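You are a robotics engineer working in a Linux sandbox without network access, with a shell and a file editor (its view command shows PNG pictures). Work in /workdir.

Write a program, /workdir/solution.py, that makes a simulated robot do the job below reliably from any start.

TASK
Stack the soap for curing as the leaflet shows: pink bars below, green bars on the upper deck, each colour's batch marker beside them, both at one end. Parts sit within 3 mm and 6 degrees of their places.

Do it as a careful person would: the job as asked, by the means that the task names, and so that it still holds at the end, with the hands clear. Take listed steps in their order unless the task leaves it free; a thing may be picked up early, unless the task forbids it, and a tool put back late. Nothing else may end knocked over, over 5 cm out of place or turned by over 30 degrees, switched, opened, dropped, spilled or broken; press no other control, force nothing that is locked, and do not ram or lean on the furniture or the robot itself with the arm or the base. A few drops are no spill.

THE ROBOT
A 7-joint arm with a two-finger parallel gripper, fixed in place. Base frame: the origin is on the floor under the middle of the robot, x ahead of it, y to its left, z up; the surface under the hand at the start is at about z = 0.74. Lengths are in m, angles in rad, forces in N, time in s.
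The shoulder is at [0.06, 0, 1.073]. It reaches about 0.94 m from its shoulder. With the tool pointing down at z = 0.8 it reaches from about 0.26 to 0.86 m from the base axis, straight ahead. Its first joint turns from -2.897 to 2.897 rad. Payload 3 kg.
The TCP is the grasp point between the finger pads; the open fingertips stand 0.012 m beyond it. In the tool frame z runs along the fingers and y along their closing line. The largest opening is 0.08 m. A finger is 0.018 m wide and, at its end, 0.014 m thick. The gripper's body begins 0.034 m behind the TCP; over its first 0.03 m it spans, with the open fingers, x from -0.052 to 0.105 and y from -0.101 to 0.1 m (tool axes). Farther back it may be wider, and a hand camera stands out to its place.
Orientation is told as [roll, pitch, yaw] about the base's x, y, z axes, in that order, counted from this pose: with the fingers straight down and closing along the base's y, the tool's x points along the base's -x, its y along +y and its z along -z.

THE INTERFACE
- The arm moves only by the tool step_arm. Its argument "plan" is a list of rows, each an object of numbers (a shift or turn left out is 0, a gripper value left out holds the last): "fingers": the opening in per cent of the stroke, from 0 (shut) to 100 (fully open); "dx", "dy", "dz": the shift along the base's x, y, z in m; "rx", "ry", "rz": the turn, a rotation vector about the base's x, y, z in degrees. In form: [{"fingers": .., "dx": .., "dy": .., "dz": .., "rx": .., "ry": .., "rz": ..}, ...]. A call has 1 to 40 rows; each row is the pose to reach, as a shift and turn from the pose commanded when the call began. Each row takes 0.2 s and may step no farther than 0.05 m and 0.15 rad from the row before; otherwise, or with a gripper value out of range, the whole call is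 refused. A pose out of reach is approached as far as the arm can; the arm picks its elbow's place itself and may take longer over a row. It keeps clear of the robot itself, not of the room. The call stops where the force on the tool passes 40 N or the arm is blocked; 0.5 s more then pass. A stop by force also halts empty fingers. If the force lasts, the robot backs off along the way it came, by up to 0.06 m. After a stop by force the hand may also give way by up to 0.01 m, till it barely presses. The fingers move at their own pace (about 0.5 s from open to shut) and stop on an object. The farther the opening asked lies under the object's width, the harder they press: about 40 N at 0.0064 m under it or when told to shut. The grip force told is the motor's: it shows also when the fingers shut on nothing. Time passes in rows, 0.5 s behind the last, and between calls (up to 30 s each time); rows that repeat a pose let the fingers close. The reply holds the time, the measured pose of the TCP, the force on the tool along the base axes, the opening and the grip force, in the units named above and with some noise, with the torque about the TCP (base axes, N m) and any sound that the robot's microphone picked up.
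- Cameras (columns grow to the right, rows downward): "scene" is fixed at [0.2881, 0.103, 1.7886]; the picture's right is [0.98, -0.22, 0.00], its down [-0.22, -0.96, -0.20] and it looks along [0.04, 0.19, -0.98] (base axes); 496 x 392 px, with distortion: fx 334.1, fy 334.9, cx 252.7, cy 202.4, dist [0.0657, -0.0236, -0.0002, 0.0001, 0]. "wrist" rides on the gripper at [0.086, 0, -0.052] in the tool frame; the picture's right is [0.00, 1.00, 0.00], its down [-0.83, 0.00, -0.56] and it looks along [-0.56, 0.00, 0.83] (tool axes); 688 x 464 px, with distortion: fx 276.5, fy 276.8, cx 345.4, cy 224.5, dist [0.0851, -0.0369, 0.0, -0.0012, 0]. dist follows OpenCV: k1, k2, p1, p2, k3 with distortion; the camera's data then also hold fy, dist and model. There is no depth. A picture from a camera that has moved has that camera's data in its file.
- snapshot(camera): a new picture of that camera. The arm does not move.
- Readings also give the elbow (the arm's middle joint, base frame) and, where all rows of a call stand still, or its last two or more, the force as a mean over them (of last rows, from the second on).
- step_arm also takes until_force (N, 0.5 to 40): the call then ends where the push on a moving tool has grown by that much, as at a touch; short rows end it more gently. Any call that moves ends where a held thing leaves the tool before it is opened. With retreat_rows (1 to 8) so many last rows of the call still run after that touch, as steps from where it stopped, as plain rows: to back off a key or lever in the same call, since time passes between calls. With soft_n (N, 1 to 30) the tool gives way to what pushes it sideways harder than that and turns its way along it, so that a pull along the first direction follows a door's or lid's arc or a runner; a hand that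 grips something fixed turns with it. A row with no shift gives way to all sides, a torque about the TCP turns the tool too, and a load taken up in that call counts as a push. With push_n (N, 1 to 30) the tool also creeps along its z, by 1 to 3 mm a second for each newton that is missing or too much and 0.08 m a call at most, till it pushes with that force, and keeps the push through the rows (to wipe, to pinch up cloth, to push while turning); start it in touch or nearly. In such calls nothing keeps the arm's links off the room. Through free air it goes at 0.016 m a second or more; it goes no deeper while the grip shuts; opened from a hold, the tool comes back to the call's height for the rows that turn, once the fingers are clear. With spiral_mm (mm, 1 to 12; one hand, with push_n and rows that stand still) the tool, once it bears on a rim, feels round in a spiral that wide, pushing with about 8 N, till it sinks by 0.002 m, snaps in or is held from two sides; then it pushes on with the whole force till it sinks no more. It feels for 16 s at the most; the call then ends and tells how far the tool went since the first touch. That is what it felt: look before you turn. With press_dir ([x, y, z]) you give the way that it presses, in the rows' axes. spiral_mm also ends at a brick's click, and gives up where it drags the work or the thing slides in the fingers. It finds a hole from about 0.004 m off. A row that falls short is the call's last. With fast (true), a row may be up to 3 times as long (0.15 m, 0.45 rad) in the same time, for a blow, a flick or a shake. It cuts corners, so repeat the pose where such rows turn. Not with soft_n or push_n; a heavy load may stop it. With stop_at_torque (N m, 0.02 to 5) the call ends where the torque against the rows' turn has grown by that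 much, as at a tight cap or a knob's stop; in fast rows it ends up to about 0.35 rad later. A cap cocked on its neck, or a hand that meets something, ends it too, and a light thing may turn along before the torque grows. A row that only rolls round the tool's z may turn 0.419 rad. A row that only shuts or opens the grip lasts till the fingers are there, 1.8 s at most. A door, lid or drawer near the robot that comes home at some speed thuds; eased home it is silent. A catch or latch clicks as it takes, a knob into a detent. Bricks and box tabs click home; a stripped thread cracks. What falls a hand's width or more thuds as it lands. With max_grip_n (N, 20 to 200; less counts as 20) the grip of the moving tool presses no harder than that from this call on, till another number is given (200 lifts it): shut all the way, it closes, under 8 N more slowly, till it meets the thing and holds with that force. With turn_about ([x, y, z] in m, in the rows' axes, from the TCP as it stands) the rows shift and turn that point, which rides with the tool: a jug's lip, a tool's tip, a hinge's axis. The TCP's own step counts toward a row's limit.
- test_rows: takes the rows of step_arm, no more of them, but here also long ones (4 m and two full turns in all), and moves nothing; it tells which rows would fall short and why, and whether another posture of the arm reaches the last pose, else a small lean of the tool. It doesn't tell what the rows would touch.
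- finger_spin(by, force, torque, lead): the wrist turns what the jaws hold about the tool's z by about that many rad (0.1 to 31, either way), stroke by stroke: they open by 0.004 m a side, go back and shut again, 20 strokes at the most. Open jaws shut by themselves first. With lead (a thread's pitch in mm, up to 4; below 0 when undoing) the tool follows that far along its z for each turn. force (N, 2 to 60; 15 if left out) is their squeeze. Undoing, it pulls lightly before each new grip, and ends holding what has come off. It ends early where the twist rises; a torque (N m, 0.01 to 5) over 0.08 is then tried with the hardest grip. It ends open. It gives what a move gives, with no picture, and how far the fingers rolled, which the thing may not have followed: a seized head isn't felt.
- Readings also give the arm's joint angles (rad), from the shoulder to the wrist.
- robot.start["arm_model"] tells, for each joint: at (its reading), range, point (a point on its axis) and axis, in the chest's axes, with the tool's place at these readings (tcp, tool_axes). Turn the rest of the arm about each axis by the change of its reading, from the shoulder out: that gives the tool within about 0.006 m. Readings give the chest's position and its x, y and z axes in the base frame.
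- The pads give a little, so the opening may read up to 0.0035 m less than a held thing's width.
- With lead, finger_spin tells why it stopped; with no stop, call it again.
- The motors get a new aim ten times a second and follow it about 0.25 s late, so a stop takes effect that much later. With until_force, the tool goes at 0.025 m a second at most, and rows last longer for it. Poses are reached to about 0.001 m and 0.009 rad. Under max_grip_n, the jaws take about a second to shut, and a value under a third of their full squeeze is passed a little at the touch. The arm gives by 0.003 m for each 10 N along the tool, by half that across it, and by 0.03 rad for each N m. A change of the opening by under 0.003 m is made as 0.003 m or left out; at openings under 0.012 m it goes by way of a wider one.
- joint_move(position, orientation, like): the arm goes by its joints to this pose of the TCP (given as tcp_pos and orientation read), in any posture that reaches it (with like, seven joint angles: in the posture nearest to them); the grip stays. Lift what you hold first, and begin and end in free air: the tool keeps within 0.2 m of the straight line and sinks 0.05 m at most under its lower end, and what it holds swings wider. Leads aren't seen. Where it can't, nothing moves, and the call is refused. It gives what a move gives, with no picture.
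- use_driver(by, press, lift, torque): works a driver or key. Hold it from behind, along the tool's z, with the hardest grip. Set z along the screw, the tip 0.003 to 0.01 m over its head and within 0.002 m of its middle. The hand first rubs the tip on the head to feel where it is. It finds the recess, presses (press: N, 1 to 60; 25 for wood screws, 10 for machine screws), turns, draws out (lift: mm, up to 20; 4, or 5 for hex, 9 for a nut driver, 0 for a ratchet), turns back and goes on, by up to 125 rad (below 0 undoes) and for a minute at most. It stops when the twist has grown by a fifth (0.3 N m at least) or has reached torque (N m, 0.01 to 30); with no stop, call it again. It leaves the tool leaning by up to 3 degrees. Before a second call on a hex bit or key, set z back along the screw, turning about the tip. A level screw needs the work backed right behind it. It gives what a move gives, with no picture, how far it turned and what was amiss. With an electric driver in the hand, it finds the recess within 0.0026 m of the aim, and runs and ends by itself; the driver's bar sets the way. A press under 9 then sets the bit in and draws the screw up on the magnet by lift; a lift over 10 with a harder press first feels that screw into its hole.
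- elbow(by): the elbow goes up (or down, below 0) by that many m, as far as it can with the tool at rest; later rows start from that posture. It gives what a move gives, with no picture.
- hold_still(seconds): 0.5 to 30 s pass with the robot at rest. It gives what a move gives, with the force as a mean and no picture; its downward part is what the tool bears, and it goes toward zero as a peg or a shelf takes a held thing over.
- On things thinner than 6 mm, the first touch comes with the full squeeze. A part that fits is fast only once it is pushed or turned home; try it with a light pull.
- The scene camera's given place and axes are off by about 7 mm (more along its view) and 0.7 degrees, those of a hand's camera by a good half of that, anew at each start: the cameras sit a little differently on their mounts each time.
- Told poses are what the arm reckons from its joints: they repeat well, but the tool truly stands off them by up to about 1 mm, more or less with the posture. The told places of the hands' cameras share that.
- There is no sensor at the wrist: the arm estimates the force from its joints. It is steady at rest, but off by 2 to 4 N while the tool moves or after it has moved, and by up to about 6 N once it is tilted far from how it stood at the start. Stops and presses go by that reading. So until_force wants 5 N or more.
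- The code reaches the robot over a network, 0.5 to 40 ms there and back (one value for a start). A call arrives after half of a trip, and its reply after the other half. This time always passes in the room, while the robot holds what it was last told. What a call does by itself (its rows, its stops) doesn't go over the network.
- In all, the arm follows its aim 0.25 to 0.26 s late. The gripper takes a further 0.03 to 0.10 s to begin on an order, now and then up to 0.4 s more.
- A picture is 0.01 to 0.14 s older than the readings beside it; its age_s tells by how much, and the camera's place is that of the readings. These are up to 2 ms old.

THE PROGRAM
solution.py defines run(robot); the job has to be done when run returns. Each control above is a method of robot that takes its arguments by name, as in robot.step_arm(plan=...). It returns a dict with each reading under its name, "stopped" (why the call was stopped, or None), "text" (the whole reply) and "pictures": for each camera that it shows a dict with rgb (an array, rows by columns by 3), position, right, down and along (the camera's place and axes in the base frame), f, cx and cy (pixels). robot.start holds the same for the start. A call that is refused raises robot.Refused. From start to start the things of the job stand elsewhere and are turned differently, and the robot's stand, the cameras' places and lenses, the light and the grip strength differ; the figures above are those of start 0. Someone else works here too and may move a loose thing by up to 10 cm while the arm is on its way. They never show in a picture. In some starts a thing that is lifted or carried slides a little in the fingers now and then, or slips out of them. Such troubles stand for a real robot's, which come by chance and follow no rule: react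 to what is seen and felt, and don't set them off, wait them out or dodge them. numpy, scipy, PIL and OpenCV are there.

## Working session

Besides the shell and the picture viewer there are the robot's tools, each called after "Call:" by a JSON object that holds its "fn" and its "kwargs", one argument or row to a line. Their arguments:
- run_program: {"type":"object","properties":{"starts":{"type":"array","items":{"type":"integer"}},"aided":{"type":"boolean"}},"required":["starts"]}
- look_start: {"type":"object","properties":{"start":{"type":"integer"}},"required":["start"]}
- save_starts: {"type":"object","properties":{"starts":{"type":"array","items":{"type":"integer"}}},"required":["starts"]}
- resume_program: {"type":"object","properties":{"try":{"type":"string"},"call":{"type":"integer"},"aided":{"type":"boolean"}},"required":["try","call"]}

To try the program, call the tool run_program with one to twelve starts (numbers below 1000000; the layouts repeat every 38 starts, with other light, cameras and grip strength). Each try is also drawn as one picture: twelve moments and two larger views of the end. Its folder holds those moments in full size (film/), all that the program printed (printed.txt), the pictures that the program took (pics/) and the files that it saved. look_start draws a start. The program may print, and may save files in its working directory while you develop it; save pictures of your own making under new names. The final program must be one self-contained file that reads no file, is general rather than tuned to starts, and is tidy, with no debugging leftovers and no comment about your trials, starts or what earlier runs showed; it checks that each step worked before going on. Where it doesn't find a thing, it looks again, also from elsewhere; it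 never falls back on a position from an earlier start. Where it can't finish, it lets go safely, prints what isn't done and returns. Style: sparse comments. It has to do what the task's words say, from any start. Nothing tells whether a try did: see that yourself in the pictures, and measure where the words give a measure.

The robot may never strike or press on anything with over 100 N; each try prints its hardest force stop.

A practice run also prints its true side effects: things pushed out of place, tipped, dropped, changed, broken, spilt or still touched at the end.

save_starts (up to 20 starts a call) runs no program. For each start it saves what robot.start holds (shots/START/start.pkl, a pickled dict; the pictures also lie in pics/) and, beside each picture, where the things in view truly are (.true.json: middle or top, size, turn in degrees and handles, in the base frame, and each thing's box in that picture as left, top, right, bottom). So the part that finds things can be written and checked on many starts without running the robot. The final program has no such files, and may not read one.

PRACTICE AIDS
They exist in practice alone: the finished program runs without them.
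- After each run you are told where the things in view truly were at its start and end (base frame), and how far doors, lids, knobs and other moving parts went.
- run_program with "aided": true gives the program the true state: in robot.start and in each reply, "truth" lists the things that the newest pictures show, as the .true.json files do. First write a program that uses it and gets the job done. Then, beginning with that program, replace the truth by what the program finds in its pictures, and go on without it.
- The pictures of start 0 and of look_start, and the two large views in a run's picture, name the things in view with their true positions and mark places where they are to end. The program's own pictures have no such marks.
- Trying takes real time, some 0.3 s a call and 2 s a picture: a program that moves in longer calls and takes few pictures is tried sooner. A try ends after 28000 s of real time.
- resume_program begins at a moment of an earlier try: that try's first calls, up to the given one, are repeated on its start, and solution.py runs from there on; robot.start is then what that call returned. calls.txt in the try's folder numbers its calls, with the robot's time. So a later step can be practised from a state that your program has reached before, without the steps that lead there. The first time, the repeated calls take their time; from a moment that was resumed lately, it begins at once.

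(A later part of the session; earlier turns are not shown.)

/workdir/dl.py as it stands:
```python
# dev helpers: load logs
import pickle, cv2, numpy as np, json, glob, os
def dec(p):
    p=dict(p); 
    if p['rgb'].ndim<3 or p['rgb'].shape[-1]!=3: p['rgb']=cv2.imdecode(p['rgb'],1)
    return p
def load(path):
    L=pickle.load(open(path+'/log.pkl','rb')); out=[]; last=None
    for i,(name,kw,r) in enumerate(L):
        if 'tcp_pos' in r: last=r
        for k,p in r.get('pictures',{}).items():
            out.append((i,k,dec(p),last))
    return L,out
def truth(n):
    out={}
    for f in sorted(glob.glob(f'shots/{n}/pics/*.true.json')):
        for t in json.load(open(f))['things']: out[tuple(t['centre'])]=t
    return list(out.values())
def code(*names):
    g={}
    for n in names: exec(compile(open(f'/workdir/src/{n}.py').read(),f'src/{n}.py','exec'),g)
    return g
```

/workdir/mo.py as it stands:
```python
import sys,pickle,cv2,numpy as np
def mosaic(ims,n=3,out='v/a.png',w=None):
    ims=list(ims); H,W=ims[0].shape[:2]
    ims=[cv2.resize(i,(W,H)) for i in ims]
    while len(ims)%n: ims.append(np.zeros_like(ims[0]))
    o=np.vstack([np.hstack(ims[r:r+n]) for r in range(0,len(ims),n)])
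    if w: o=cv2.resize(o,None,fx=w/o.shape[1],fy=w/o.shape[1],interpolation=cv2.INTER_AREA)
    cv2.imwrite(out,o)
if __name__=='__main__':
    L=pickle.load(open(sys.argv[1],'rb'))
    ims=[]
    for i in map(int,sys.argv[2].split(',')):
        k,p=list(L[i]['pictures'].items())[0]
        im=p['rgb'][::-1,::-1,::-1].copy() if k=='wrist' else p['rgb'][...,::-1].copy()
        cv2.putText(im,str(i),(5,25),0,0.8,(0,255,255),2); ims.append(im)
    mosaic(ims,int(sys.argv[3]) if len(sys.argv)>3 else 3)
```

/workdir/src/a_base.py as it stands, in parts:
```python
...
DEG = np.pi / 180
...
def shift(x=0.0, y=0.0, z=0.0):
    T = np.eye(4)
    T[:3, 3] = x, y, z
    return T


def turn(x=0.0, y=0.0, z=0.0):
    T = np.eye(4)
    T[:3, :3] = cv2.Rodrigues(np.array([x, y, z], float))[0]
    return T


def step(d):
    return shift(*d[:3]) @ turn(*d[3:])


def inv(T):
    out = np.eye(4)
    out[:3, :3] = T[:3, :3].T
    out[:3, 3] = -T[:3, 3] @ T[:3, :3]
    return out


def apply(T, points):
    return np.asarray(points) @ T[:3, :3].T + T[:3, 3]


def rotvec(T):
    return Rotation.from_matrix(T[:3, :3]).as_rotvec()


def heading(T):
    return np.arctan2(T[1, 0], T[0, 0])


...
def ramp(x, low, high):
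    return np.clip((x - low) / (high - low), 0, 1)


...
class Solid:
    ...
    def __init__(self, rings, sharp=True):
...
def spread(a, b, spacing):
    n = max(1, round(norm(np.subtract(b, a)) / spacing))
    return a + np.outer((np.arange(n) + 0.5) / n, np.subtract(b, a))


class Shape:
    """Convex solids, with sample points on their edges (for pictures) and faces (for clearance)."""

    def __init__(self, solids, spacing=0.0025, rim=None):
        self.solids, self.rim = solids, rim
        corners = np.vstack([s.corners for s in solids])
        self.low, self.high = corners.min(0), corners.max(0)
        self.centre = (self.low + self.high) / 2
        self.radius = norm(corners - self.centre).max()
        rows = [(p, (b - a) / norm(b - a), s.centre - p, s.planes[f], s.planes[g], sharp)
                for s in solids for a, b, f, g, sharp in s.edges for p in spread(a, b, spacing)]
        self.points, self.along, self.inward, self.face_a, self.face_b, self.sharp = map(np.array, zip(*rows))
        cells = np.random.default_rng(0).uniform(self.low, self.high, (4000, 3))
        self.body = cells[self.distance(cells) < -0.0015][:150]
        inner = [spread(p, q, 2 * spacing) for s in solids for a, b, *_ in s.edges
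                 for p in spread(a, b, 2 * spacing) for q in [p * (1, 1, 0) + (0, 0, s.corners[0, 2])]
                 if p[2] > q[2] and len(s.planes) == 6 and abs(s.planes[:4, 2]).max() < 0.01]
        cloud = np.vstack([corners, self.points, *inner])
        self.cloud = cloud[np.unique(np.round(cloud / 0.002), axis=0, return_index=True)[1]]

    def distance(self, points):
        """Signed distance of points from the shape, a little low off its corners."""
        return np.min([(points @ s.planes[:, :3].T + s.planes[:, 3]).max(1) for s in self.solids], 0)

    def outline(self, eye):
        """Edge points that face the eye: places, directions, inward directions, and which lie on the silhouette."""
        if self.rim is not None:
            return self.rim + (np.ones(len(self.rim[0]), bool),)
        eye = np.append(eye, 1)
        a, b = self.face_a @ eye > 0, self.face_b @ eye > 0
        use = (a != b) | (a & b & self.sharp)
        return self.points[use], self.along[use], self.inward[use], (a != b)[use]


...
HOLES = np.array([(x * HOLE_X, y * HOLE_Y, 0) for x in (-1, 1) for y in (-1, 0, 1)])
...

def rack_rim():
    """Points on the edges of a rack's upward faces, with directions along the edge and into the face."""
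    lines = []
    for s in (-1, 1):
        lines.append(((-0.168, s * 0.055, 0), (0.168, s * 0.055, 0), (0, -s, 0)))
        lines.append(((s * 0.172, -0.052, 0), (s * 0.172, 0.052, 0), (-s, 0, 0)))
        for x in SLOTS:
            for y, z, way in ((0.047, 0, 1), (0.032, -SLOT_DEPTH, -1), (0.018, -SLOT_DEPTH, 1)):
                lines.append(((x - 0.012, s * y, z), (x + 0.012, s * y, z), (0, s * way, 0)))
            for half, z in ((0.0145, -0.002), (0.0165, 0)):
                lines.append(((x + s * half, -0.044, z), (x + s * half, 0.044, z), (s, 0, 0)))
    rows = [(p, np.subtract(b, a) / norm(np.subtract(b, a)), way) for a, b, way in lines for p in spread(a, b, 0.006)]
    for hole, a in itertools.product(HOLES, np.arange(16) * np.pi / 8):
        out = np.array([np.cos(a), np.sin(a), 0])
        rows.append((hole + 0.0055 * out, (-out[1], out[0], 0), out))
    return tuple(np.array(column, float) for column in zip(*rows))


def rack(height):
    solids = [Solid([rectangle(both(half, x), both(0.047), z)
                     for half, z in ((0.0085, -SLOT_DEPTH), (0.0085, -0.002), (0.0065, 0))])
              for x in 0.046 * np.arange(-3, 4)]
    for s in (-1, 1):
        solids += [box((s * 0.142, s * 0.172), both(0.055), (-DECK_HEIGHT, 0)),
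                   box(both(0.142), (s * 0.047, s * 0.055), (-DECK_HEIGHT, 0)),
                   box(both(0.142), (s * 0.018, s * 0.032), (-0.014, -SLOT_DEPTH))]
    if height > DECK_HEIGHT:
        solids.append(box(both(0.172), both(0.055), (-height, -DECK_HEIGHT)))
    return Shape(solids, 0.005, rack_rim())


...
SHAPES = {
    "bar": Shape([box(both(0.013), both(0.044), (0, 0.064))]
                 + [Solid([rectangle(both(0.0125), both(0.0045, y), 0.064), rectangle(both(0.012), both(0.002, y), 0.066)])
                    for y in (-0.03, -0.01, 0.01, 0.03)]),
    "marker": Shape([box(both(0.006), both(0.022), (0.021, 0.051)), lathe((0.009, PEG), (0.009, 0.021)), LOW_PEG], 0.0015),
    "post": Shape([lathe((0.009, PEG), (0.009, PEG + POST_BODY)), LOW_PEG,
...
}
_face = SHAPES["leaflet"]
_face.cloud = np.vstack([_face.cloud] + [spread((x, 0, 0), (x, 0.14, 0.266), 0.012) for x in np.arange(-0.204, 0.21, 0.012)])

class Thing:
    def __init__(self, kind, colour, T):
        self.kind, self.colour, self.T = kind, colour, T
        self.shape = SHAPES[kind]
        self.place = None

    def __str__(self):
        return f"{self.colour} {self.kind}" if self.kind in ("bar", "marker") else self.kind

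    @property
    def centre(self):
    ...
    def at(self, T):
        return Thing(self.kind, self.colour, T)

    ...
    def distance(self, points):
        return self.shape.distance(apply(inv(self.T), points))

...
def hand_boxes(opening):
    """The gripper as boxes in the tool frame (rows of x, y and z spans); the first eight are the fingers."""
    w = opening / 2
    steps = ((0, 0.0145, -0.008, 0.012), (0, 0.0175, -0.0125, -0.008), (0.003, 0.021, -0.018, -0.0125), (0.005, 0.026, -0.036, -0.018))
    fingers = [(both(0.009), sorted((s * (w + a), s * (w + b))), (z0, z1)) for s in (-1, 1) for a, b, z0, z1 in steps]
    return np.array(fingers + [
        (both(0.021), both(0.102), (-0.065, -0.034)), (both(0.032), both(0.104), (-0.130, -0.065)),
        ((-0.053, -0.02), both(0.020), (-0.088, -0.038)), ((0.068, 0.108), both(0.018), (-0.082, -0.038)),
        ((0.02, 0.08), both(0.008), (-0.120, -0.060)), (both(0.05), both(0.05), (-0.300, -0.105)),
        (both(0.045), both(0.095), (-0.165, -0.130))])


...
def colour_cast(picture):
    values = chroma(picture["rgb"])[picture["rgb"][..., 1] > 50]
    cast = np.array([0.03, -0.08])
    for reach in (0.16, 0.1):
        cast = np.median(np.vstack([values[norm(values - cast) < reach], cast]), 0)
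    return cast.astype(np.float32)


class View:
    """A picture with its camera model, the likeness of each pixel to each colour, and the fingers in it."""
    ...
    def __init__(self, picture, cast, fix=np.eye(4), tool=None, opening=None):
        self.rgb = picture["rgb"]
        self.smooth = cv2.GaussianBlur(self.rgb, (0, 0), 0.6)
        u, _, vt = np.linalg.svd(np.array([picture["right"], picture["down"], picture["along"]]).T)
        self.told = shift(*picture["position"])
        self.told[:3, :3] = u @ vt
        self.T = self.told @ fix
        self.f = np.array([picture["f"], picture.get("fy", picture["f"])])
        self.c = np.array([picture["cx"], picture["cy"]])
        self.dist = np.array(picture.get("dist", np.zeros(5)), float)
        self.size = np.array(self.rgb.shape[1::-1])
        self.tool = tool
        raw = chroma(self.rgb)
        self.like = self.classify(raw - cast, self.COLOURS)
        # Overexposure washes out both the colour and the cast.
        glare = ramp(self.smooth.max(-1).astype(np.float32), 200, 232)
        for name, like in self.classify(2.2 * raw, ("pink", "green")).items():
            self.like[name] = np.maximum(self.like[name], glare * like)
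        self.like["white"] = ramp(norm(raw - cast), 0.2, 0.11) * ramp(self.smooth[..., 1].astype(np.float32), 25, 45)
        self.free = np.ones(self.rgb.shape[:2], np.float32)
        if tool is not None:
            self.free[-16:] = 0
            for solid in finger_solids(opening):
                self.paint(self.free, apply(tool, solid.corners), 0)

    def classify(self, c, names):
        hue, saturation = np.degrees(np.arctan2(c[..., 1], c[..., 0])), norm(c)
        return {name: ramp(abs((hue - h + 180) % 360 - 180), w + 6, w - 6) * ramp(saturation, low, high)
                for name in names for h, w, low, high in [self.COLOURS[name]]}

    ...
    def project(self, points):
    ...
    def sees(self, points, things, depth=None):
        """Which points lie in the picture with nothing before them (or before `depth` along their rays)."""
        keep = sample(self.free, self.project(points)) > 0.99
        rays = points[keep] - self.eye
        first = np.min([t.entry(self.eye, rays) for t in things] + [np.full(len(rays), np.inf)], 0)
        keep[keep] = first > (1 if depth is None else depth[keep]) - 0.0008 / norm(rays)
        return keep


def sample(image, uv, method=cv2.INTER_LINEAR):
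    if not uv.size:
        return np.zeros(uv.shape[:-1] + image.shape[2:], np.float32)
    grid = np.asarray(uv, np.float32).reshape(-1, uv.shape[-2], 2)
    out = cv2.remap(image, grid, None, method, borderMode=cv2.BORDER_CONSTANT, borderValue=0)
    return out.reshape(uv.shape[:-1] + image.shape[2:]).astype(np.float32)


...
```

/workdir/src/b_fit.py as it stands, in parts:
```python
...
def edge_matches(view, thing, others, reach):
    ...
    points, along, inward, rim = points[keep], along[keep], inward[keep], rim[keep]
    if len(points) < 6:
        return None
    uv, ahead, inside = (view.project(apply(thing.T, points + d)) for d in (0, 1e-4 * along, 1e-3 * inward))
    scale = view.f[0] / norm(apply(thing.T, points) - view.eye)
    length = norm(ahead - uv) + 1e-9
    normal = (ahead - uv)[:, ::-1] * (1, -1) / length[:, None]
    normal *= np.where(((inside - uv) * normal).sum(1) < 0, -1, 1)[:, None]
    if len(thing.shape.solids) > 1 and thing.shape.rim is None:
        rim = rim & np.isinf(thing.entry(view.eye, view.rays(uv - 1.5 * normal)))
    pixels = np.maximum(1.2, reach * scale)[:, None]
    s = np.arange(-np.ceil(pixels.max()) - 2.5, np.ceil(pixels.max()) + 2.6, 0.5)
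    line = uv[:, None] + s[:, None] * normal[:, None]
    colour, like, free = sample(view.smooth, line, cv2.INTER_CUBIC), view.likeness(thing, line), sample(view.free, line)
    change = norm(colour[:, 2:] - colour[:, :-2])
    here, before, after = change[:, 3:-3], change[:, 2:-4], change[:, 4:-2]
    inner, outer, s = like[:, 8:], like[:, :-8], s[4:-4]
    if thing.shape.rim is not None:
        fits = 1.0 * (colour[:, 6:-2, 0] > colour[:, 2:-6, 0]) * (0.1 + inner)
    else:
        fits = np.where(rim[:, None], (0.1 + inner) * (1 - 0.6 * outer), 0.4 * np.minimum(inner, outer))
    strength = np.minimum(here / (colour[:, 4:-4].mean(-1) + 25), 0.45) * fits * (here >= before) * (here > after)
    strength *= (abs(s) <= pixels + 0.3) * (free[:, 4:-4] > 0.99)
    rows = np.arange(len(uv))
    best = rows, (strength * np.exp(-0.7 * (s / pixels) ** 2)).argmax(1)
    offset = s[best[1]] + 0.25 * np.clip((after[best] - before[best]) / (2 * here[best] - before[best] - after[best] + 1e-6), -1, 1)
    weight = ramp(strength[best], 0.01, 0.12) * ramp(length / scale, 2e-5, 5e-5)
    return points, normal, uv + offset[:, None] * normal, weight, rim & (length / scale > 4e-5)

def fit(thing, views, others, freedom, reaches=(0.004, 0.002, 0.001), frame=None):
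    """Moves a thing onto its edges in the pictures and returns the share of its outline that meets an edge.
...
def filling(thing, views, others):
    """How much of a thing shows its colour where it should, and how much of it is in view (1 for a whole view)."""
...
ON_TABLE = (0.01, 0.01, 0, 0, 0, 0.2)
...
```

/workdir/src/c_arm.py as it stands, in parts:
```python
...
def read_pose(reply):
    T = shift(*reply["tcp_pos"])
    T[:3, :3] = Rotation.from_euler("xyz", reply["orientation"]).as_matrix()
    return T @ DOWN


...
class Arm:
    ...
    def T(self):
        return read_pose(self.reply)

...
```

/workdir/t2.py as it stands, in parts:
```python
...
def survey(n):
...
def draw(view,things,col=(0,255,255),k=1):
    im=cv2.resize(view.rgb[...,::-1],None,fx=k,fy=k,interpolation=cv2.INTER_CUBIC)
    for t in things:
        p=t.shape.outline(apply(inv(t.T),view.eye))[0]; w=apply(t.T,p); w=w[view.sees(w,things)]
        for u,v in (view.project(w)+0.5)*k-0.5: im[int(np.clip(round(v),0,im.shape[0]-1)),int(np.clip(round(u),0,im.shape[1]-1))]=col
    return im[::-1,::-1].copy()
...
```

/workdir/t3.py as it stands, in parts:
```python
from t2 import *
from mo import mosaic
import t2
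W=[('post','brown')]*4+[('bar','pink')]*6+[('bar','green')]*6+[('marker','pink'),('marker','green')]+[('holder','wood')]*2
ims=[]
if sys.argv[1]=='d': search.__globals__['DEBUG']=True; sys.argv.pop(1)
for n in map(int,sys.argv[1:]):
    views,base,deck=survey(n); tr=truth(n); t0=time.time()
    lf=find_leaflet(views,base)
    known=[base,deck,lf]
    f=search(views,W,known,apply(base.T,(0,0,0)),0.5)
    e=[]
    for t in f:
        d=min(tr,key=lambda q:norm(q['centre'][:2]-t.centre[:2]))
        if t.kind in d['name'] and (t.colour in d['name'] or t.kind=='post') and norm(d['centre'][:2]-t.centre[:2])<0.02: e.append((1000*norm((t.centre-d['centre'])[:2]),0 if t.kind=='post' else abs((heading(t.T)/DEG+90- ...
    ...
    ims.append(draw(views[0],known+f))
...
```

```bash
cd /workdir && cat > t5.py <<'EOF'
from t2 import *
from mo import mosaic
L=pickle.load(open('/workdir/runs/006_start4/log.pkl','rb')); x=np.load('x4.npy'); fix=step(x[:6])
cast=colour_cast(L[0]['pictures']['wrist'])
def V(i):
    l=L[i]['last']; return View(L[i]['pictures']['wrist'],cast,fix,read_pose(l),l['width'])
np.set_printoptions(suppress=True,precision=1,linewidth=200)
ims=[]
for i0,kind,col,z in ((0,'bar','pink',.74),(7,'bar','pink',.74),(14,'marker','pink',.74),(21,'post','brown',.743),(35,'post','brown',.743),(49,'deck','wood',.758),(56,'bar','green',.74)):
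    g=V(i0+2).tool; yaw=np.arctan2(g[1,1],g[0,1])+(np.pi/2 if kind=='marker' else 0)
    T0=shift(g[0,3],g[1,3],z)@turn(z=yaw); H=inv(g)@T0
    print(kind)
    for j in range(0,6):
        v=V(i0+j)
        if j<2:
            t=Thing(kind,col,T0); s=fit(t,[v],[],ON_TABLE); D=inv(g)@t.T@inv(H)
        else:
            t=Thing(kind,col,v.tool@H); t0=time.time(); s=fit(t,[v],[],(0.01,0.001,0.01,0.02,0.2,0.02),frame=v.tool); D=inv(v.tool)@t.T@inv(H)
        foot=1000*(apply(D@H,(0,0,0))-apply(H,(0,0,0)))
        print('  ',j,1000*D[:3,3],rotvec(D)/DEG,'foot',foot,'sup %.2f fill %.2f seen %.2f'%(s,*filling(t,[v],[])))
        if j==4 and i0!=7: ims.append(draw(v,[t]))
mosaic(ims,3)
EOF
python t5.py
```

```text
bar
   0 [-0.7  0.7  0. ] [-0.   0.  -0.1] foot [-0.7  0.7  0. ] sup 0.80 fill 1.00 seen 1.00
   1 [-0.1  0.8  0. ] [-0.   0.  -0.3] foot [-0.1  0.8  0. ] sup 0.73 fill 1.00 seen 1.00
   2 [-0.8  0.9 -0.8] [ 0.3 -0.  -0.1] foot [-0.8  0.6 -0.8] sup 0.87 fill 1.00 seen 0.98
   3 [-0.3  0.6 -0.6] [ 0.  -0.8  0.1] foot [-1.1  0.6 -0.6] sup 0.78 fill 1.00 seen 0.97
   4 [-1.4  0.9 -0.7] [ 0.2 -0.  -0.1] foot [-1.4  0.8 -0.7] sup 0.80 fill 1.00 seen 0.98
   5 [-1.2  1.  -1.2] [ 0.   0.2 -0.1] foot [-1.   0.9 -1.2] sup 0.85 fill 1.00 seen 0.98
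bar
   0 [-1.8  0.1  0. ] [-0.  0. -0.] foot [-1.8  0.1  0. ] sup 0.79 fill 0.98 seen 1.00
   1 [-1.6  0.3  0. ] [-0.   0.  -0.1] foot [-1.6  0.3  0. ] sup 0.75 fill 1.00 seen 1.00
   2 [-1.4  0.7 -0.5] [ 0.2 -0.8  0. ] foot [-2.2  0.5 -0.5] sup 0.82 fill 1.00 seen 0.98
   3 [-2.3  0.7  0.1] [ 0.2 -1.2 -0. ] foot [-3.5  0.5  0.1] sup 0.78 fill 1.00 seen 0.98
   4 [-1.9  0.9 -0.4] [0.2 0.9 0. ] foot [-1.   0.7 -0.4] sup 0.82 fill 1.00 seen 0.98
   5 [-1.6  0.8 -1.1] [0.1 0.  0.2] foot [-1.6  0.7 -1.1] sup 0.77 fill 1.00 seen 0.98
marker
   0 [-0.5  0.1  0. ] [-0.   0.  -0.5] foot [-0.5  0.1  0. ] sup 0.72 fill 0.78 seen 1.00
   1 [-0.8  0.   0. ] [ 0.  -0.   1.1] foot [-0.8  0.   0. ] sup 0.68 fill 0.70 seen 1.00
   2 [ 0.   0.5 -0.2] [ 0.1 -6.6 -0.4] foot [-4.5  0.5 -0.5] sup 0.80 fill 0.69 seen 0.98
   3 [-2.8  0.6  1.7] [ 0.   0.1 -0.4] foot [-2.7  0.5  1.7] sup 0.82 fill 0.74 seen 0.98
   4 [ 0.6  0.2 -0.5] [ 0.1 -6.6 -0.2] foot [-4.   0.1 -0.7] sup 0.72 fill 0.71 seen 0.98
   5 [ 5.6  0.  -3.8] [ 0.3 -9.9 -0.1] foot [-1.3 -0.1 -4.4] sup 0.69 fill 0.71 seen 0.95
post
   0 [ 0.  -0.2 -0. ] [-0.  -0.  -0.1] foot [ 0.  -0.2 -0. ] sup 0.87 fill 0.98 seen 1.00
   1 [-0.7  0.1  0. ] [-0.   0.  -0.5] foot [-0.7  0.1  0. ] sup 0.84 fill 0.98 seen 1.00
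   2 [-0.1  0.8 -0.2] [ 0.6 -0.   0. ] foot [-0.2 -0.2 -0.2] sup 0.82 fill 0.98 seen 0.98
   3 [-1.1  1.   0.2] [0.6 0.6 0. ] foot [-0.   0.   0.2] sup 0.82 fill 0.98 seen 0.98
   4 [-1.2  0.6  0.4] [ 0.5  0.9 -0. ] foot [ 0.3 -0.3  0.4] sup 0.69 fill 0.97 seen 0.99
   5 [ 0.3  0.7 -0.8] [ 0.4 -0.3  0. ] foot [-0.1 -0.  -0.8] sup 0.75 fill 0.96 seen 0.98
post
   0 [-0.9  0.5  0. ] [-0.  -0.  -0.1] foot [-0.9  0.5  0. ] sup 0.92 fill 0.98 seen 1.00
   1 [-1.5  0.4  0. ] [0. 0. 0.] foot [-1.5  0.4  0. ] sup 0.78 fill 0.98 seen 1.00
   2 [-1.   0.8 -0.3] [ 0.3  0.1 -0. ] foot [-0.9  0.2 -0.3] sup 0.83 fill 0.97 seen 0.99
   3 [-1.   0.7  0.1] [ 0.4 -0.2  0. ] foot [-1.4  0.   0.1] sup 0.79 fill 0.97 seen 0.99
   4 [-1.5  0.6  0.2] [0.3 0.1 0. ] foot [-1.4  0.1  0.2] sup 0.91 fill 0.98 seen 0.99
   5 [-1.2  0.6  0.2] [ 0.2 -0.7 -0. ] foot [-2.3  0.3  0.2] sup 0.71 fill 0.87 seen 0.99
deck
   0 [-0.2  0.6  0. ] [-0.   0.  -0.1] foot [-0.2  0.6  0. ] sup 0.78 fill 1.00 seen 0.90
   1 [-0.3  0.9  0. ] [0. 0. 0.] foot [-0.3  0.9  0. ] sup 0.69 fill 0.94 seen 0.31
   2 [-0.7  0.8  0.3] [ 0.  -0.1  0. ] foot [-0.6  0.8  0.3] sup 0.76 fill 0.96 seen 0.29
   3 [-1.   0.6  0.4] [-0. -0.  0.] foot [-1.   0.6  0.4] sup 0.67 fill 1.00 seen 0.29
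   4 [ 1.1 -0.6  0.6] [0.3 1.2 0.5] foot [ 1.  -0.6  0.6] sup 0.40 fill 1.00 seen 0.29
   5 [ 1.4 -0.6  0.6] [0.4 1.1 0.5] foot [ 1.3 -0.6  0.6] sup 0.44 fill 1.00 seen 0.29
bar
   0 [-2.2  1.2 -0. ] [-0.   0.   0.1] foot [-2.2  1.2 -0. ] sup 0.83 fill 1.00 seen 1.00
   1 [-2.   1.3 -0. ] [ 0. -0. -0.] foot [-2.   1.3 -0. ] sup 0.72 fill 1.00 seen 1.00
   2 [-2.1  0.5  1.6] [-0.2  0.2  0.1] foot [-1.8  0.7  1.6] sup 0.71 fill 1.00 seen 0.98
   3 [-2.7  0.4  1.1] [-0.   1.2  0.4] foot [-1.5  0.4  1. ] sup 0.79 fill 1.00 seen 0.98
   4 [-1.5  0.6  0.9] [-0.4 -2.1 -0.1] foot [-3.5  1.   0.8] sup 0.61 fill 1.00 seen 0.98
   5 [-1.1  0.9  0.7] [ 0.1 -2.6  0.1] foot [-3.7  0.7  0.6] sup 0.68 fill 1.00 seen 0.98
```

View /workdir/v/a.png

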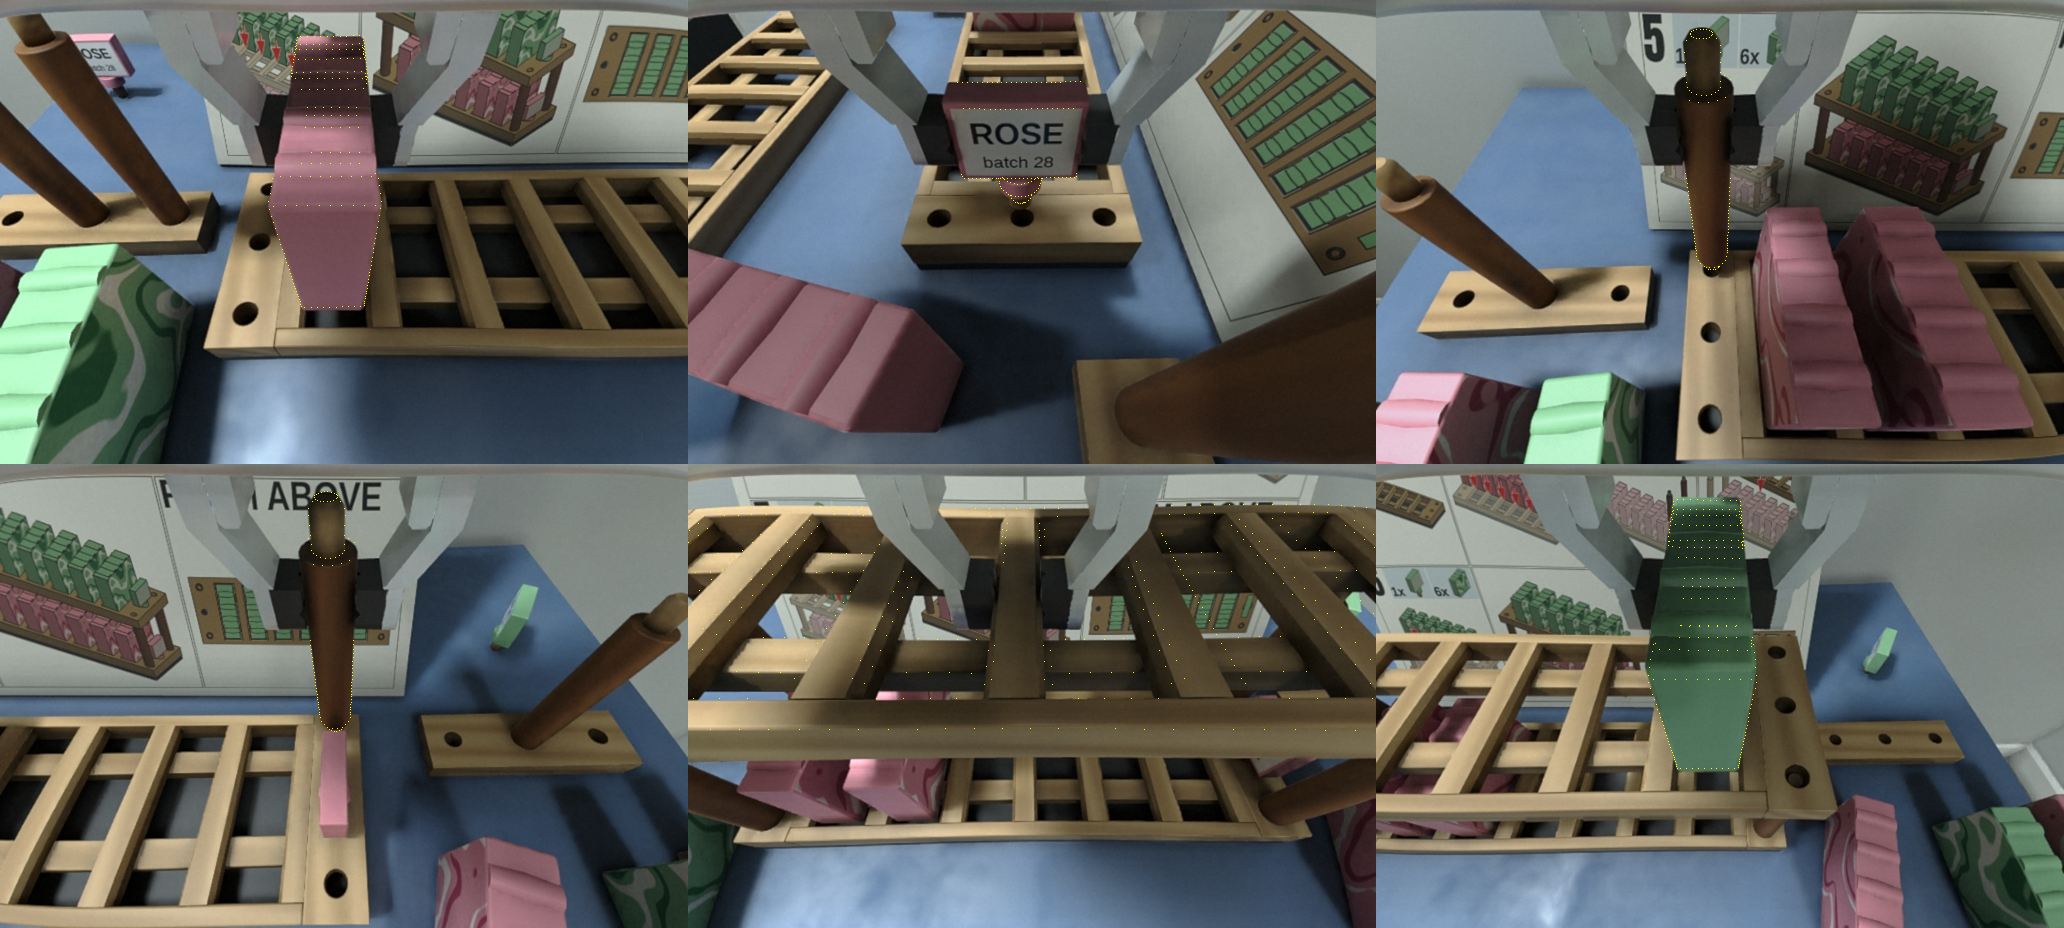

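```bash
cd /workdir && python - <<'EOF'
s=open('src/a_base.py').read()
# shapes: surface cloud
a=s.index("        inner = [spread(p, q, 2 * spacing)"); b=s.index("    def distance(self, points):\n        \"\"\"Signed")
s=s[:a]+'''        cell = max(0.005, 1.5 * spacing)
        cells = np.array(list(itertools.product(*(np.linspace(a, b, 2 + int((b - a) / cell)) for a, b in zip(self.low, self.high)))))
        cloud = np.vstack([corners, self.points, cells[abs(self.distance(cells) + 0.4 * cell) < 0.5 * cell]])
        self.cloud = cloud[np.unique(np.round(cloud / 0.002), axis=0, return_index=True)[1]]

'''+s[b:]
a=s.index('_face = SHAPES["leaflet"]'); b=s.index("\n\nclass Thing")
s=s[:a]+'''SHAPES["leaflet"].cloud = SHAPES["leaflet"].cloud * (1.03, 1.03, 1.06) - (0, 0.006, 0)
'''+s[b:]
s=s.replace('''    steps = ((0, 0.0145, -0.008, 0.012), (0, 0.0175, -0.0125, -0.008), (0.003, 0.021, -0.018, -0.0125), (0.005, 0.026, -0.036, -0.018))
''','''    steps = ((0, 0.0145, -0.007, 0.012), (0, 0.016, -0.0095, -0.007), (0, 0.018, -0.013, -0.0095),
             (0.003, 0.021, -0.018, -0.013), (0.005, 0.026, -0.036, -0.018))
''').replace("the first eight are the fingers","the first ten are the fingers")
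s=s.replace('''        self.tool = tool
''','''        self.tool, self.opening = tool, opening
''')
s=s.replace('''        self.free = np.ones(self.rgb.shape[:2], np.float32)
        if tool is not None:
            self.free[-16:] = 0
''','''        self.frame = np.ones(self.rgb.shape[:2], np.uint8)
        self.frame[-16:] = tool is None
        self.free = self.frame.copy()
        if tool is not None:
''')
s=s.replace('''        keep = sample(self.free, self.project(points)) > 0.99
''','''        uv, local = self.project(points), apply(inv(self.tool), points)
        held = (abs(local[:, 1]) < self.opening / 2 + 0.002) & (local[:, 2] < 0.03) | (local[:, 0] > 0.011)
        keep = np.where(held, sample(self.frame, uv), sample(self.free, uv)) > 0.99
''')
s=s.replace('''        return {name: ramp(abs((hue - h + 180) % 360 - 180), w + 6, w - 6) * ramp(saturation, low, high)
''','''        return {name: ramp(abs((hue - h + 180) % 360 - 180), w + 6, w - 6) * ramp(saturation, low, high)
''')
open('src/a_base.py','w').write(s)
s=open('src/b_fit.py').read()
s=s.replace("sample(view.free, line)","sample(view.frame, line)")
open('src/b_fit.py','w').write(s)
EOF
python t5.py | sed -n '1,21p;36,50p'; python t3.py 0 7 9
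```

```text
bar
   0 [-0.7  0.7  0. ] [-0.   0.  -0.1] foot [-0.7  0.7  0. ] sup 0.80 fill 1.00 seen 1.00
   1 [-0.1  0.8  0. ] [-0.   0.  -0.3] foot [-0.1  0.8  0. ] sup 0.73 fill 1.00 seen 1.00
   2 [-0.8  0.9 -0.8] [ 0.3  0.  -0.1] foot [-0.8  0.6 -0.8] sup 0.88 fill 1.00 seen 1.00
   3 [-0.2  0.7 -0.7] [-0.  -0.7  0.1] foot [-0.9  0.6 -0.7] sup 0.81 fill 1.00 seen 1.00
   4 [-1.4  0.9 -0.6] [ 0.2 -0.1 -0.1] foot [-1.4  0.8 -0.6] sup 0.83 fill 1.00 seen 1.00
   5 [-1.2  1.  -1.1] [ 0.1  0.1 -0.1] foot [-1.1  0.9 -1.1] sup 0.86 fill 1.00 seen 1.00
bar
   0 [-1.8  0.1  0. ] [-0.  0. -0.] foot [-1.8  0.1  0. ] sup 0.79 fill 0.98 seen 1.00
   1 [-1.6  0.3  0. ] [-0.  -0.  -0.1] foot [-1.6  0.3  0. ] sup 0.73 fill 1.00 seen 1.00
   2 [-1.6  0.7 -0.8] [ 0.3 -0.2  0.1] foot [-1.8  0.4 -0.8] sup 0.83 fill 1.00 seen 1.00
   3 [-2.2  0.7 -0.6] [ 0.2 -0.4  0.1] foot [-2.5  0.5 -0.6] sup 0.81 fill 1.00 seen 1.00
   4 [-1.8  0.8 -1.2] [ 0.2 -0.   0.1] foot [-1.8  0.7 -1.2] sup 0.88 fill 1.00 seen 1.00
   5 [-1.7  0.9 -1.2] [0.1 0.1 0.2] foot [-1.6  0.7 -1.2] sup 0.83 fill 1.00 seen 1.00
marker
   0 [-0.5  0.1  0. ] [-0.   0.  -0.5] foot [-0.5  0.1  0. ] sup 0.72 fill 0.78 seen 1.00
   1 [-0.8  0.   0. ] [ 0.  -0.   1.1] foot [-0.8  0.   0. ] sup 0.68 fill 0.70 seen 1.00
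   2 [-0.5  0.5  0.1] [ 0.2 -6.3 -0.3] foot [-4.9  0.3 -0.2] sup 0.71 fill 0.69 seen 1.00
   3 [-2.3  0.8  1.4] [ 0.1  0.1 -0.2] foot [-2.2  0.7  1.4] sup 0.86 fill 0.74 seen 1.00
   4 [-1.9  0.3  0.8] [ 0.1  0.7 -0.1] foot [-1.4  0.3  0.8] sup 0.87 fill 0.71 seen 1.00
   5 [-2.3  0.1  1.4] [ 0.2  0.  -0. ] foot [-2.3 -0.   1.4] sup 0.82 fill 0.69 seen 1.00
deck
   0 [-0.2  0.6  0. ] [-0.   0.  -0.1] foot [-0.2  0.6  0. ] sup 0.78 fill 1.00 seen 0.90
   1 [-0.3  0.9  0. ] [0. 0. 0.] foot [-0.3  0.9  0. ] sup 0.70 fill 0.94 seen 0.31
   2 [-0.7  0.8  0.3] [ 0.  -0.1  0. ] foot [-0.7  0.8  0.3] sup 0.74 fill 0.96 seen 0.30
   3 [-1.   0.7  0.4] [ 0.  -0.1  0.1] foot [-1.   0.7  0.4] sup 0.64 fill 1.00 seen 0.30
   4 [ 1.1 -0.5  0.6] [0.2 1.2 0.4] foot [ 1.  -0.5  0.6] sup 0.41 fill 1.00 seen 0.29
   5 [ 1.4 -0.5  0.5] [0.4 1.1 0.5] foot [ 1.3 -0.5  0.5] sup 0.42 fill 1.00 seen 0.29
bar
   0 [-2.2  1.2 -0. ] [-0.   0.   0.1] foot [-2.2  1.2 -0. ] sup 0.83 fill 1.00 seen 1.00
   1 [-2.   1.3 -0. ] [ 0. -0. -0.] foot [-2.   1.3 -0. ] sup 0.73 fill 1.00 seen 1.00
   2 [-1.9  0.5 -0.5] [-0.1 -0.5  0.2] foot [-2.4  0.6 -0.5] sup 0.81 fill 1.00 seen 1.00
   3 [-2.3  0.5 -0.2] [-0.1  0.3  0.1] foot [-2.   0.6 -0.2] sup 0.77 fill 1.00 seen 1.00
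   4 [-0.1  0.8 -0.4] [-0.2 -2.  -0. ] foot [-2.1  0.9 -0.5] sup 0.68 fill 1.00 seen 1.00
   5 [ 0.1  0.9 -0.3] [ 0.1 -1.9  0.4] foot [-1.7  0.8 -0.4] sup 0.73 fill 1.00 seen 1.00
0 20 7.9s 14 of 14 [1.9 0.6] {'bar': (12, 0.44), 'marker': (2, 0.52), 'post': (4, 0.89), 'holder': (2, 0.66)}
7 20 7.5s 14 of 14 [2.3 0.5] {'bar': (12, 0.51), 'marker': (2, 0.6), 'post': (4, 0.71), 'holder': (2, 0.51)}
9 20 6.3s 14 of 14 [2.  0.9] {'bar': (12, 0.53), 'marker': (2, 0.52), 'post': (4, 0.69), 'holder': (2, 0.56)}
```

```bash
cd /workdir && cat > t6.py <<'EOF'
from t2 import *
from mo import mosaic
L=pickle.load(open('/workdir/runs/006_start4/log.pkl','rb')); x=np.load('x4.npy'); fix=step(x[:6])
cast=colour_cast(L[0]['pictures']['wrist'])
def V(i):
    l=L[i]['last']; return View(L[i]['pictures']['wrist'],cast,fix,read_pose(l),l['width'])
v=V(51); g=v.tool; t=Thing('deck','wood',shift(g[0,3],g[1,3],.758)@turn(z=np.arctan2(g[1,1],g[0,1]))); fit(t,[v],[],ON_TABLE); H=inv(g)@t.T
ims=[]
for i in 51,53:
    v=V(i); v.rgb=np.clip(255*(v.rgb/255)**0.6,0,255).astype('u1'); ims.append(draw(v,[t.at(v.tool@H)],k=2)[:640])
mosaic(ims,1)
EOF
python t6.py
```

```text
(no output)
```

View /workdir/v/a.png

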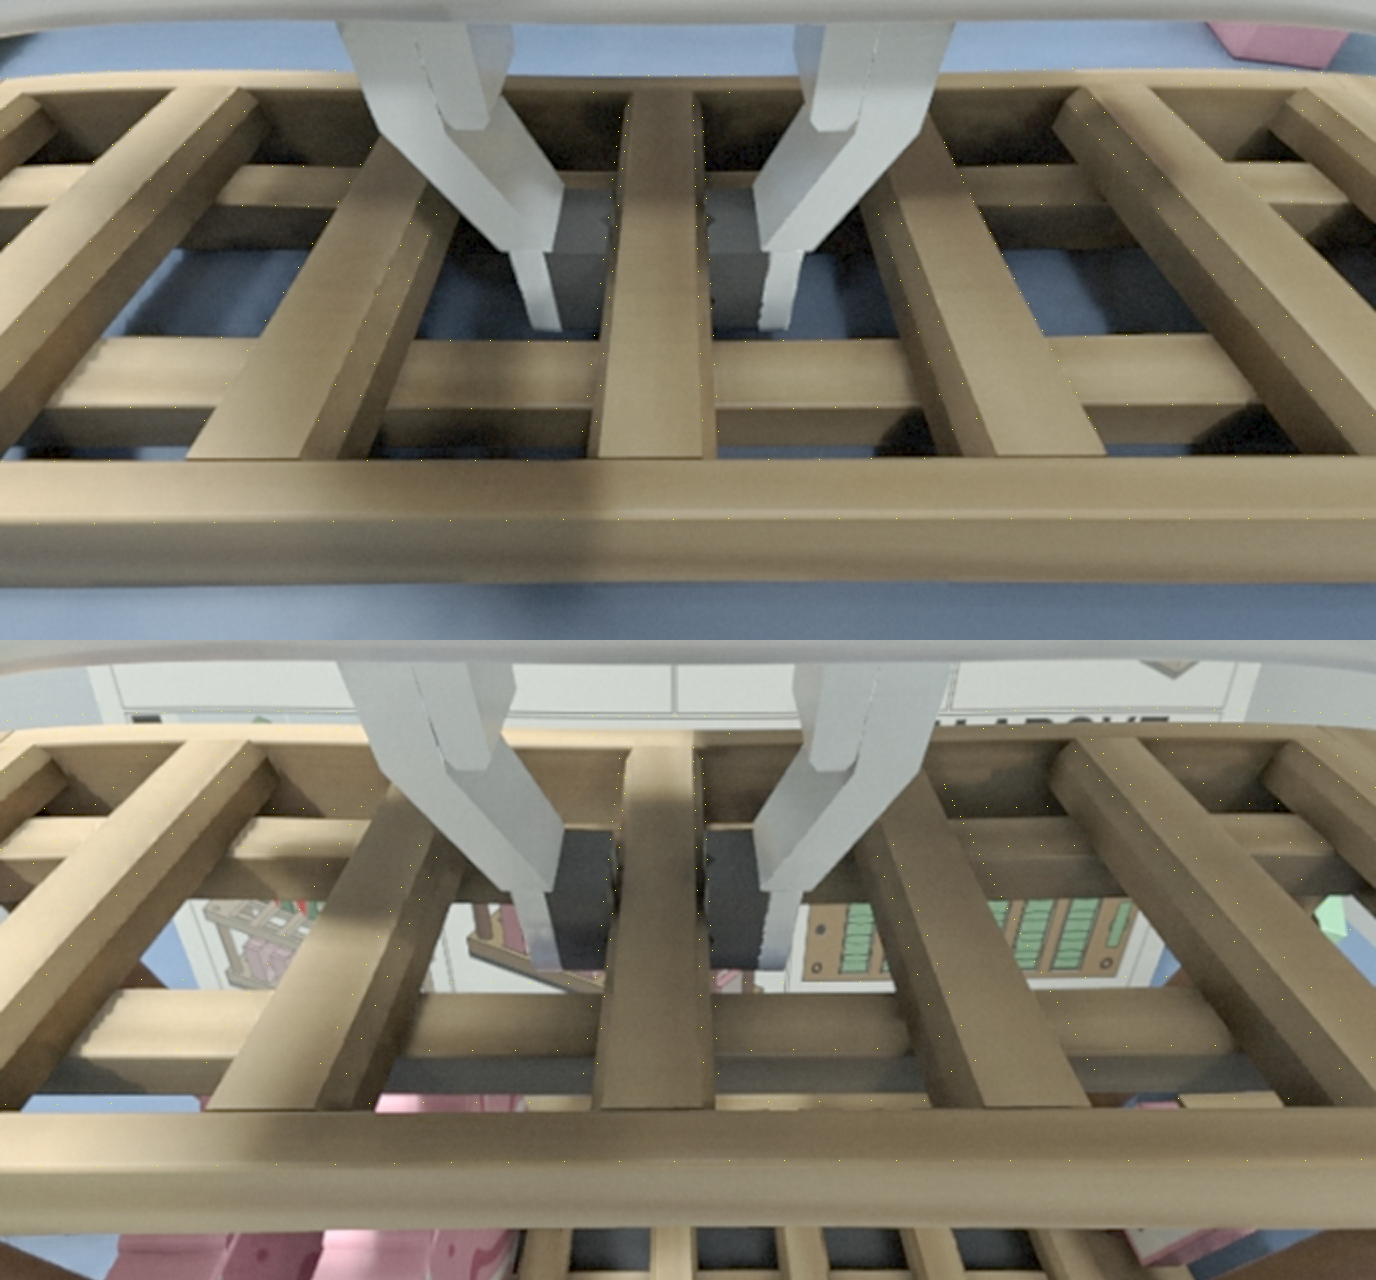

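```bash
cd /workdir && python - <<'EOF'
s=open('src/a_base.py').read()
s=s.replace("def __init__(self, solids, spacing=0.0025, rim=None):\n        self.solids, self.rim = solids, rim","def __init__(self, solids, spacing=0.0025, holes=()):\n        self.solids, self.holes = solids, holes")
s=s.replace("""        self.points, self.along,""","""        for hole, a in itertools.product(holes, np.arange(16) * np.pi / 8):
            out = np.array([np.cos(a), np.sin(a), 0])
            rows.append((hole + 0.0055 * out, (-out[1], out[0], 0), out, (0, 0, 1, 0), (0, 0, -1, 0), True))
        self.points, self.along,""")
s=s.replace("""        if self.rim is not None:
            return self.rim + (np.ones(len(self.rim[0]), bool),)
""","")
a=s.index("def rack_rim"); b=s.index("def rack(height)")
s=s[:a]+s[b:]
s=s.replace("Shape(solids, 0.005, rack_rim())","Shape(solids, 0.005, HOLES)")
# drop edge samples that lie in a joint between two solids
s=s.replace("""for p in spread(a, b, spacing)]
""","""for p in spread(a, b, spacing)]
        # Where solids adjoin there is no edge.
        rows = [row for row, gap in zip(rows, self.distance(np.array([r[0] + 3e-4 * np.array([r[3][:3] - r[4][:3], r[4][:3] - r[3][:3]]) for r in rows]).reshape(-1, 3)).reshape(-1, 2).min(1)) if gap > 0]
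""")
open('src/a_base.py','w').write(s)
s=open('src/b_fit.py').read()
s=s.replace("len(thing.shape.solids) > 1 and thing.shape.rim is None","not len(thing.shape.holes)")
s=s.replace("""    if thing.shape.rim is not None:
        fits = 1.0 * (colour[:, 6:-2, 0] > colour[:, 2:-6, 0]) * (0.1 + inner)
    else:
        fits""","""    if True:
        fits""")
open('src/b_fit.py','w').write(s)
EOF
cat > t6.py <<'EOF'
from t2 import *
from mo import mosaic
np.set_printoptions(suppress=True,precision=1,linewidth=200)
print({k:(len(s.points),len(s.cloud),len(s.body)) for k,s in SHAPES.items()})
L=pickle.load(open('/workdir/runs/006_start4/log.pkl','rb')); x=np.load('x4.npy'); fix=step(x[:6])
cast=colour_cast(L[0]['pictures']['wrist'])
def V(i):
    l=L[i]['last']; return View(L[i]['pictures']['wrist'],cast,fix,read_pose(l),l['width'])
v=V(51); g=v.tool; t=Thing('deck','wood',shift(g[0,3],g[1,3],.758)@turn(z=np.arctan2(g[1,1],g[0,1]))); print(fit(t,[v],[],ON_TABLE)); H=inv(g)@t.T
for i in 51,52,53,54:
    v=V(i)
    for dz in 0,.003,.006:
        u=t.at(v.tool@shift(z=dz)@H); t0=time.time(); s=fit(u,[v],[],(0.01,0.001,0.01,0.02,0.2,0.02),frame=v.tool); D=inv(v.tool)@u.T@inv(H)
        print(i,dz,1000*D[:3,3],rotvec(D)/DEG,'%.2f %.2fs'%(s,time.time()-t0))
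for n in 0,5,7:
    views,base,deck=survey(n); W=[Thing(*w) for w in pickle.load(open(f'/tmp/world{n}.pkl','rb'))]
    for r in W[:2]:
        o=[]
        for v in views:
            u=r.at(r.T@shift(.002,-.002)); s=fit(u,[v],[w for w in W if w is not r],ON_TABLE); D=inv(r.T)@u.T; o.append('%.1f,%.1f,%.1f/%.2f'%(*(1000*D[:2,3]),heading(D)/DEG,s))
        print(n,r,*o)
EOF
python t6.py
```

```text
{'bar': (396, 1592, 150), 'marker': (590, 576, 150), 'post': (1080, 1206, 150), 'base': (1540, 4254, 150), 'deck': (1682, 3268, 150), 'holder': (192, 888, 150), 'leaflet': (406, 3116, 150)}
0.5720832074929508
51 0 [-0.   0.   0.1] [-0.   0.1 -0. ] 0.60 0.02s
51 0.003 [-2.4  0.5  3.8] [0.1 0.3 0. ] 0.41 0.02s
51 0.006 [-3.   0.4  5.5] [0.  0.5 0.1] 0.30 0.02s
52 0 [-0.4  0.4  0.1] [0.  0.2 0.1] 0.58 0.02s
52 0.003 [-2.8  0.2  4. ] [ 0.   0.3 -0. ] 0.46 0.02s
52 0.006 [-3.4  0.2  5.5] [-0.   0.4  0. ] 0.36 0.02s
53 0 [-0.9  0.5  2.2] [0.  0.5 0.1] 0.56 0.02s
53 0.003 [-0.9  0.4  2.8] [ 0.1 -0.2  0.2] 0.62 0.02s
53 0.006 [-2.9  0.5  6.4] [0.  0.4 0. ] 0.44 0.02s
54 0 [-0.4  0.7  1.4] [ 0.8 -0.1  0.2] 0.45 0.02s
54 0.003 [-0.6 -0.1  2.6] [-0.1  0.3 -0.1] 0.67 0.02s
54 0.006 [-2.5  0.5  6.5] [0.  0.6 0. ] 0.43 0.02s
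0 base 0.2,-0.2,0.0/0.77 -0.4,0.0,0.0/0.75 0.0,-0.4,0.0/0.74 0.1,0.1,-0.0/0.83 0.1,-0.2,-0.0/0.79 -0.2,0.2,-0.1/0.80 0.1,0.4,0.1/0.83 0.0,0.1,0.0/0.80 -0.2,-0.5,0.0/0.72
0 deck 0.1,-0.1,0.0/0.78 -0.1,0.3,0.0/0.81 0.3,-0.1,-0.0/0.89 0.9,-1.7,0.4/0.32 0.5,-0.0,-0.0/0.80 -0.3,-0.1,-0.0/0.79 0.3,-2.4,0.1/0.62 -0.1,0.2,-0.0/0.79 -0.2,-0.1,0.0/0.81
5 base 0.5,0.7,0.1/0.78 0.0,0.5,0.0/0.69 -1.0,-0.3,0.1/0.72 -0.5,-0.1,0.1/0.86 0.2,0.0,0.1/0.72 -0.1,0.2,0.0/0.70 -0.1,-0.5,0.2/0.86 0.5,0.3,0.1/0.70 0.4,0.3,0.0/0.64
5 deck 0.6,0.3,0.0/0.79 0.0,0.4,0.0/0.74 -0.7,-0.2,0.1/0.85 2.5,-2.2,0.1/0.33 0.4,-0.1,0.0/0.80 -0.0,0.0,-0.1/0.73 2.0,-2.0,0.0/0.00 0.0,-2.1,0.1/0.56 -0.1,0.1,0.0/0.77
7 base 1.2,-0.2,0.1/0.74 0.1,-0.1,0.1/0.67 0.3,-0.0,0.0/0.75 0.3,0.1,0.1/0.74 0.0,0.0,-0.0/0.72 0.3,-0.2,0.1/0.85 0.2,0.2,-0.0/0.74 -0.2,-0.1,-0.0/0.66
7 deck 1.4,-0.1,0.2/0.70 0.1,0.2,0.1/0.85 -0.2,-0.0,-0.0/0.88 0.3,-0.2,-0.1/0.66 -0.2,0.1,-0.0/0.74 0.5,-2.7,0.2/0.71 -0.1,0.3,-0.0/0.75 -0.2,0.0,0.0/0.72
```

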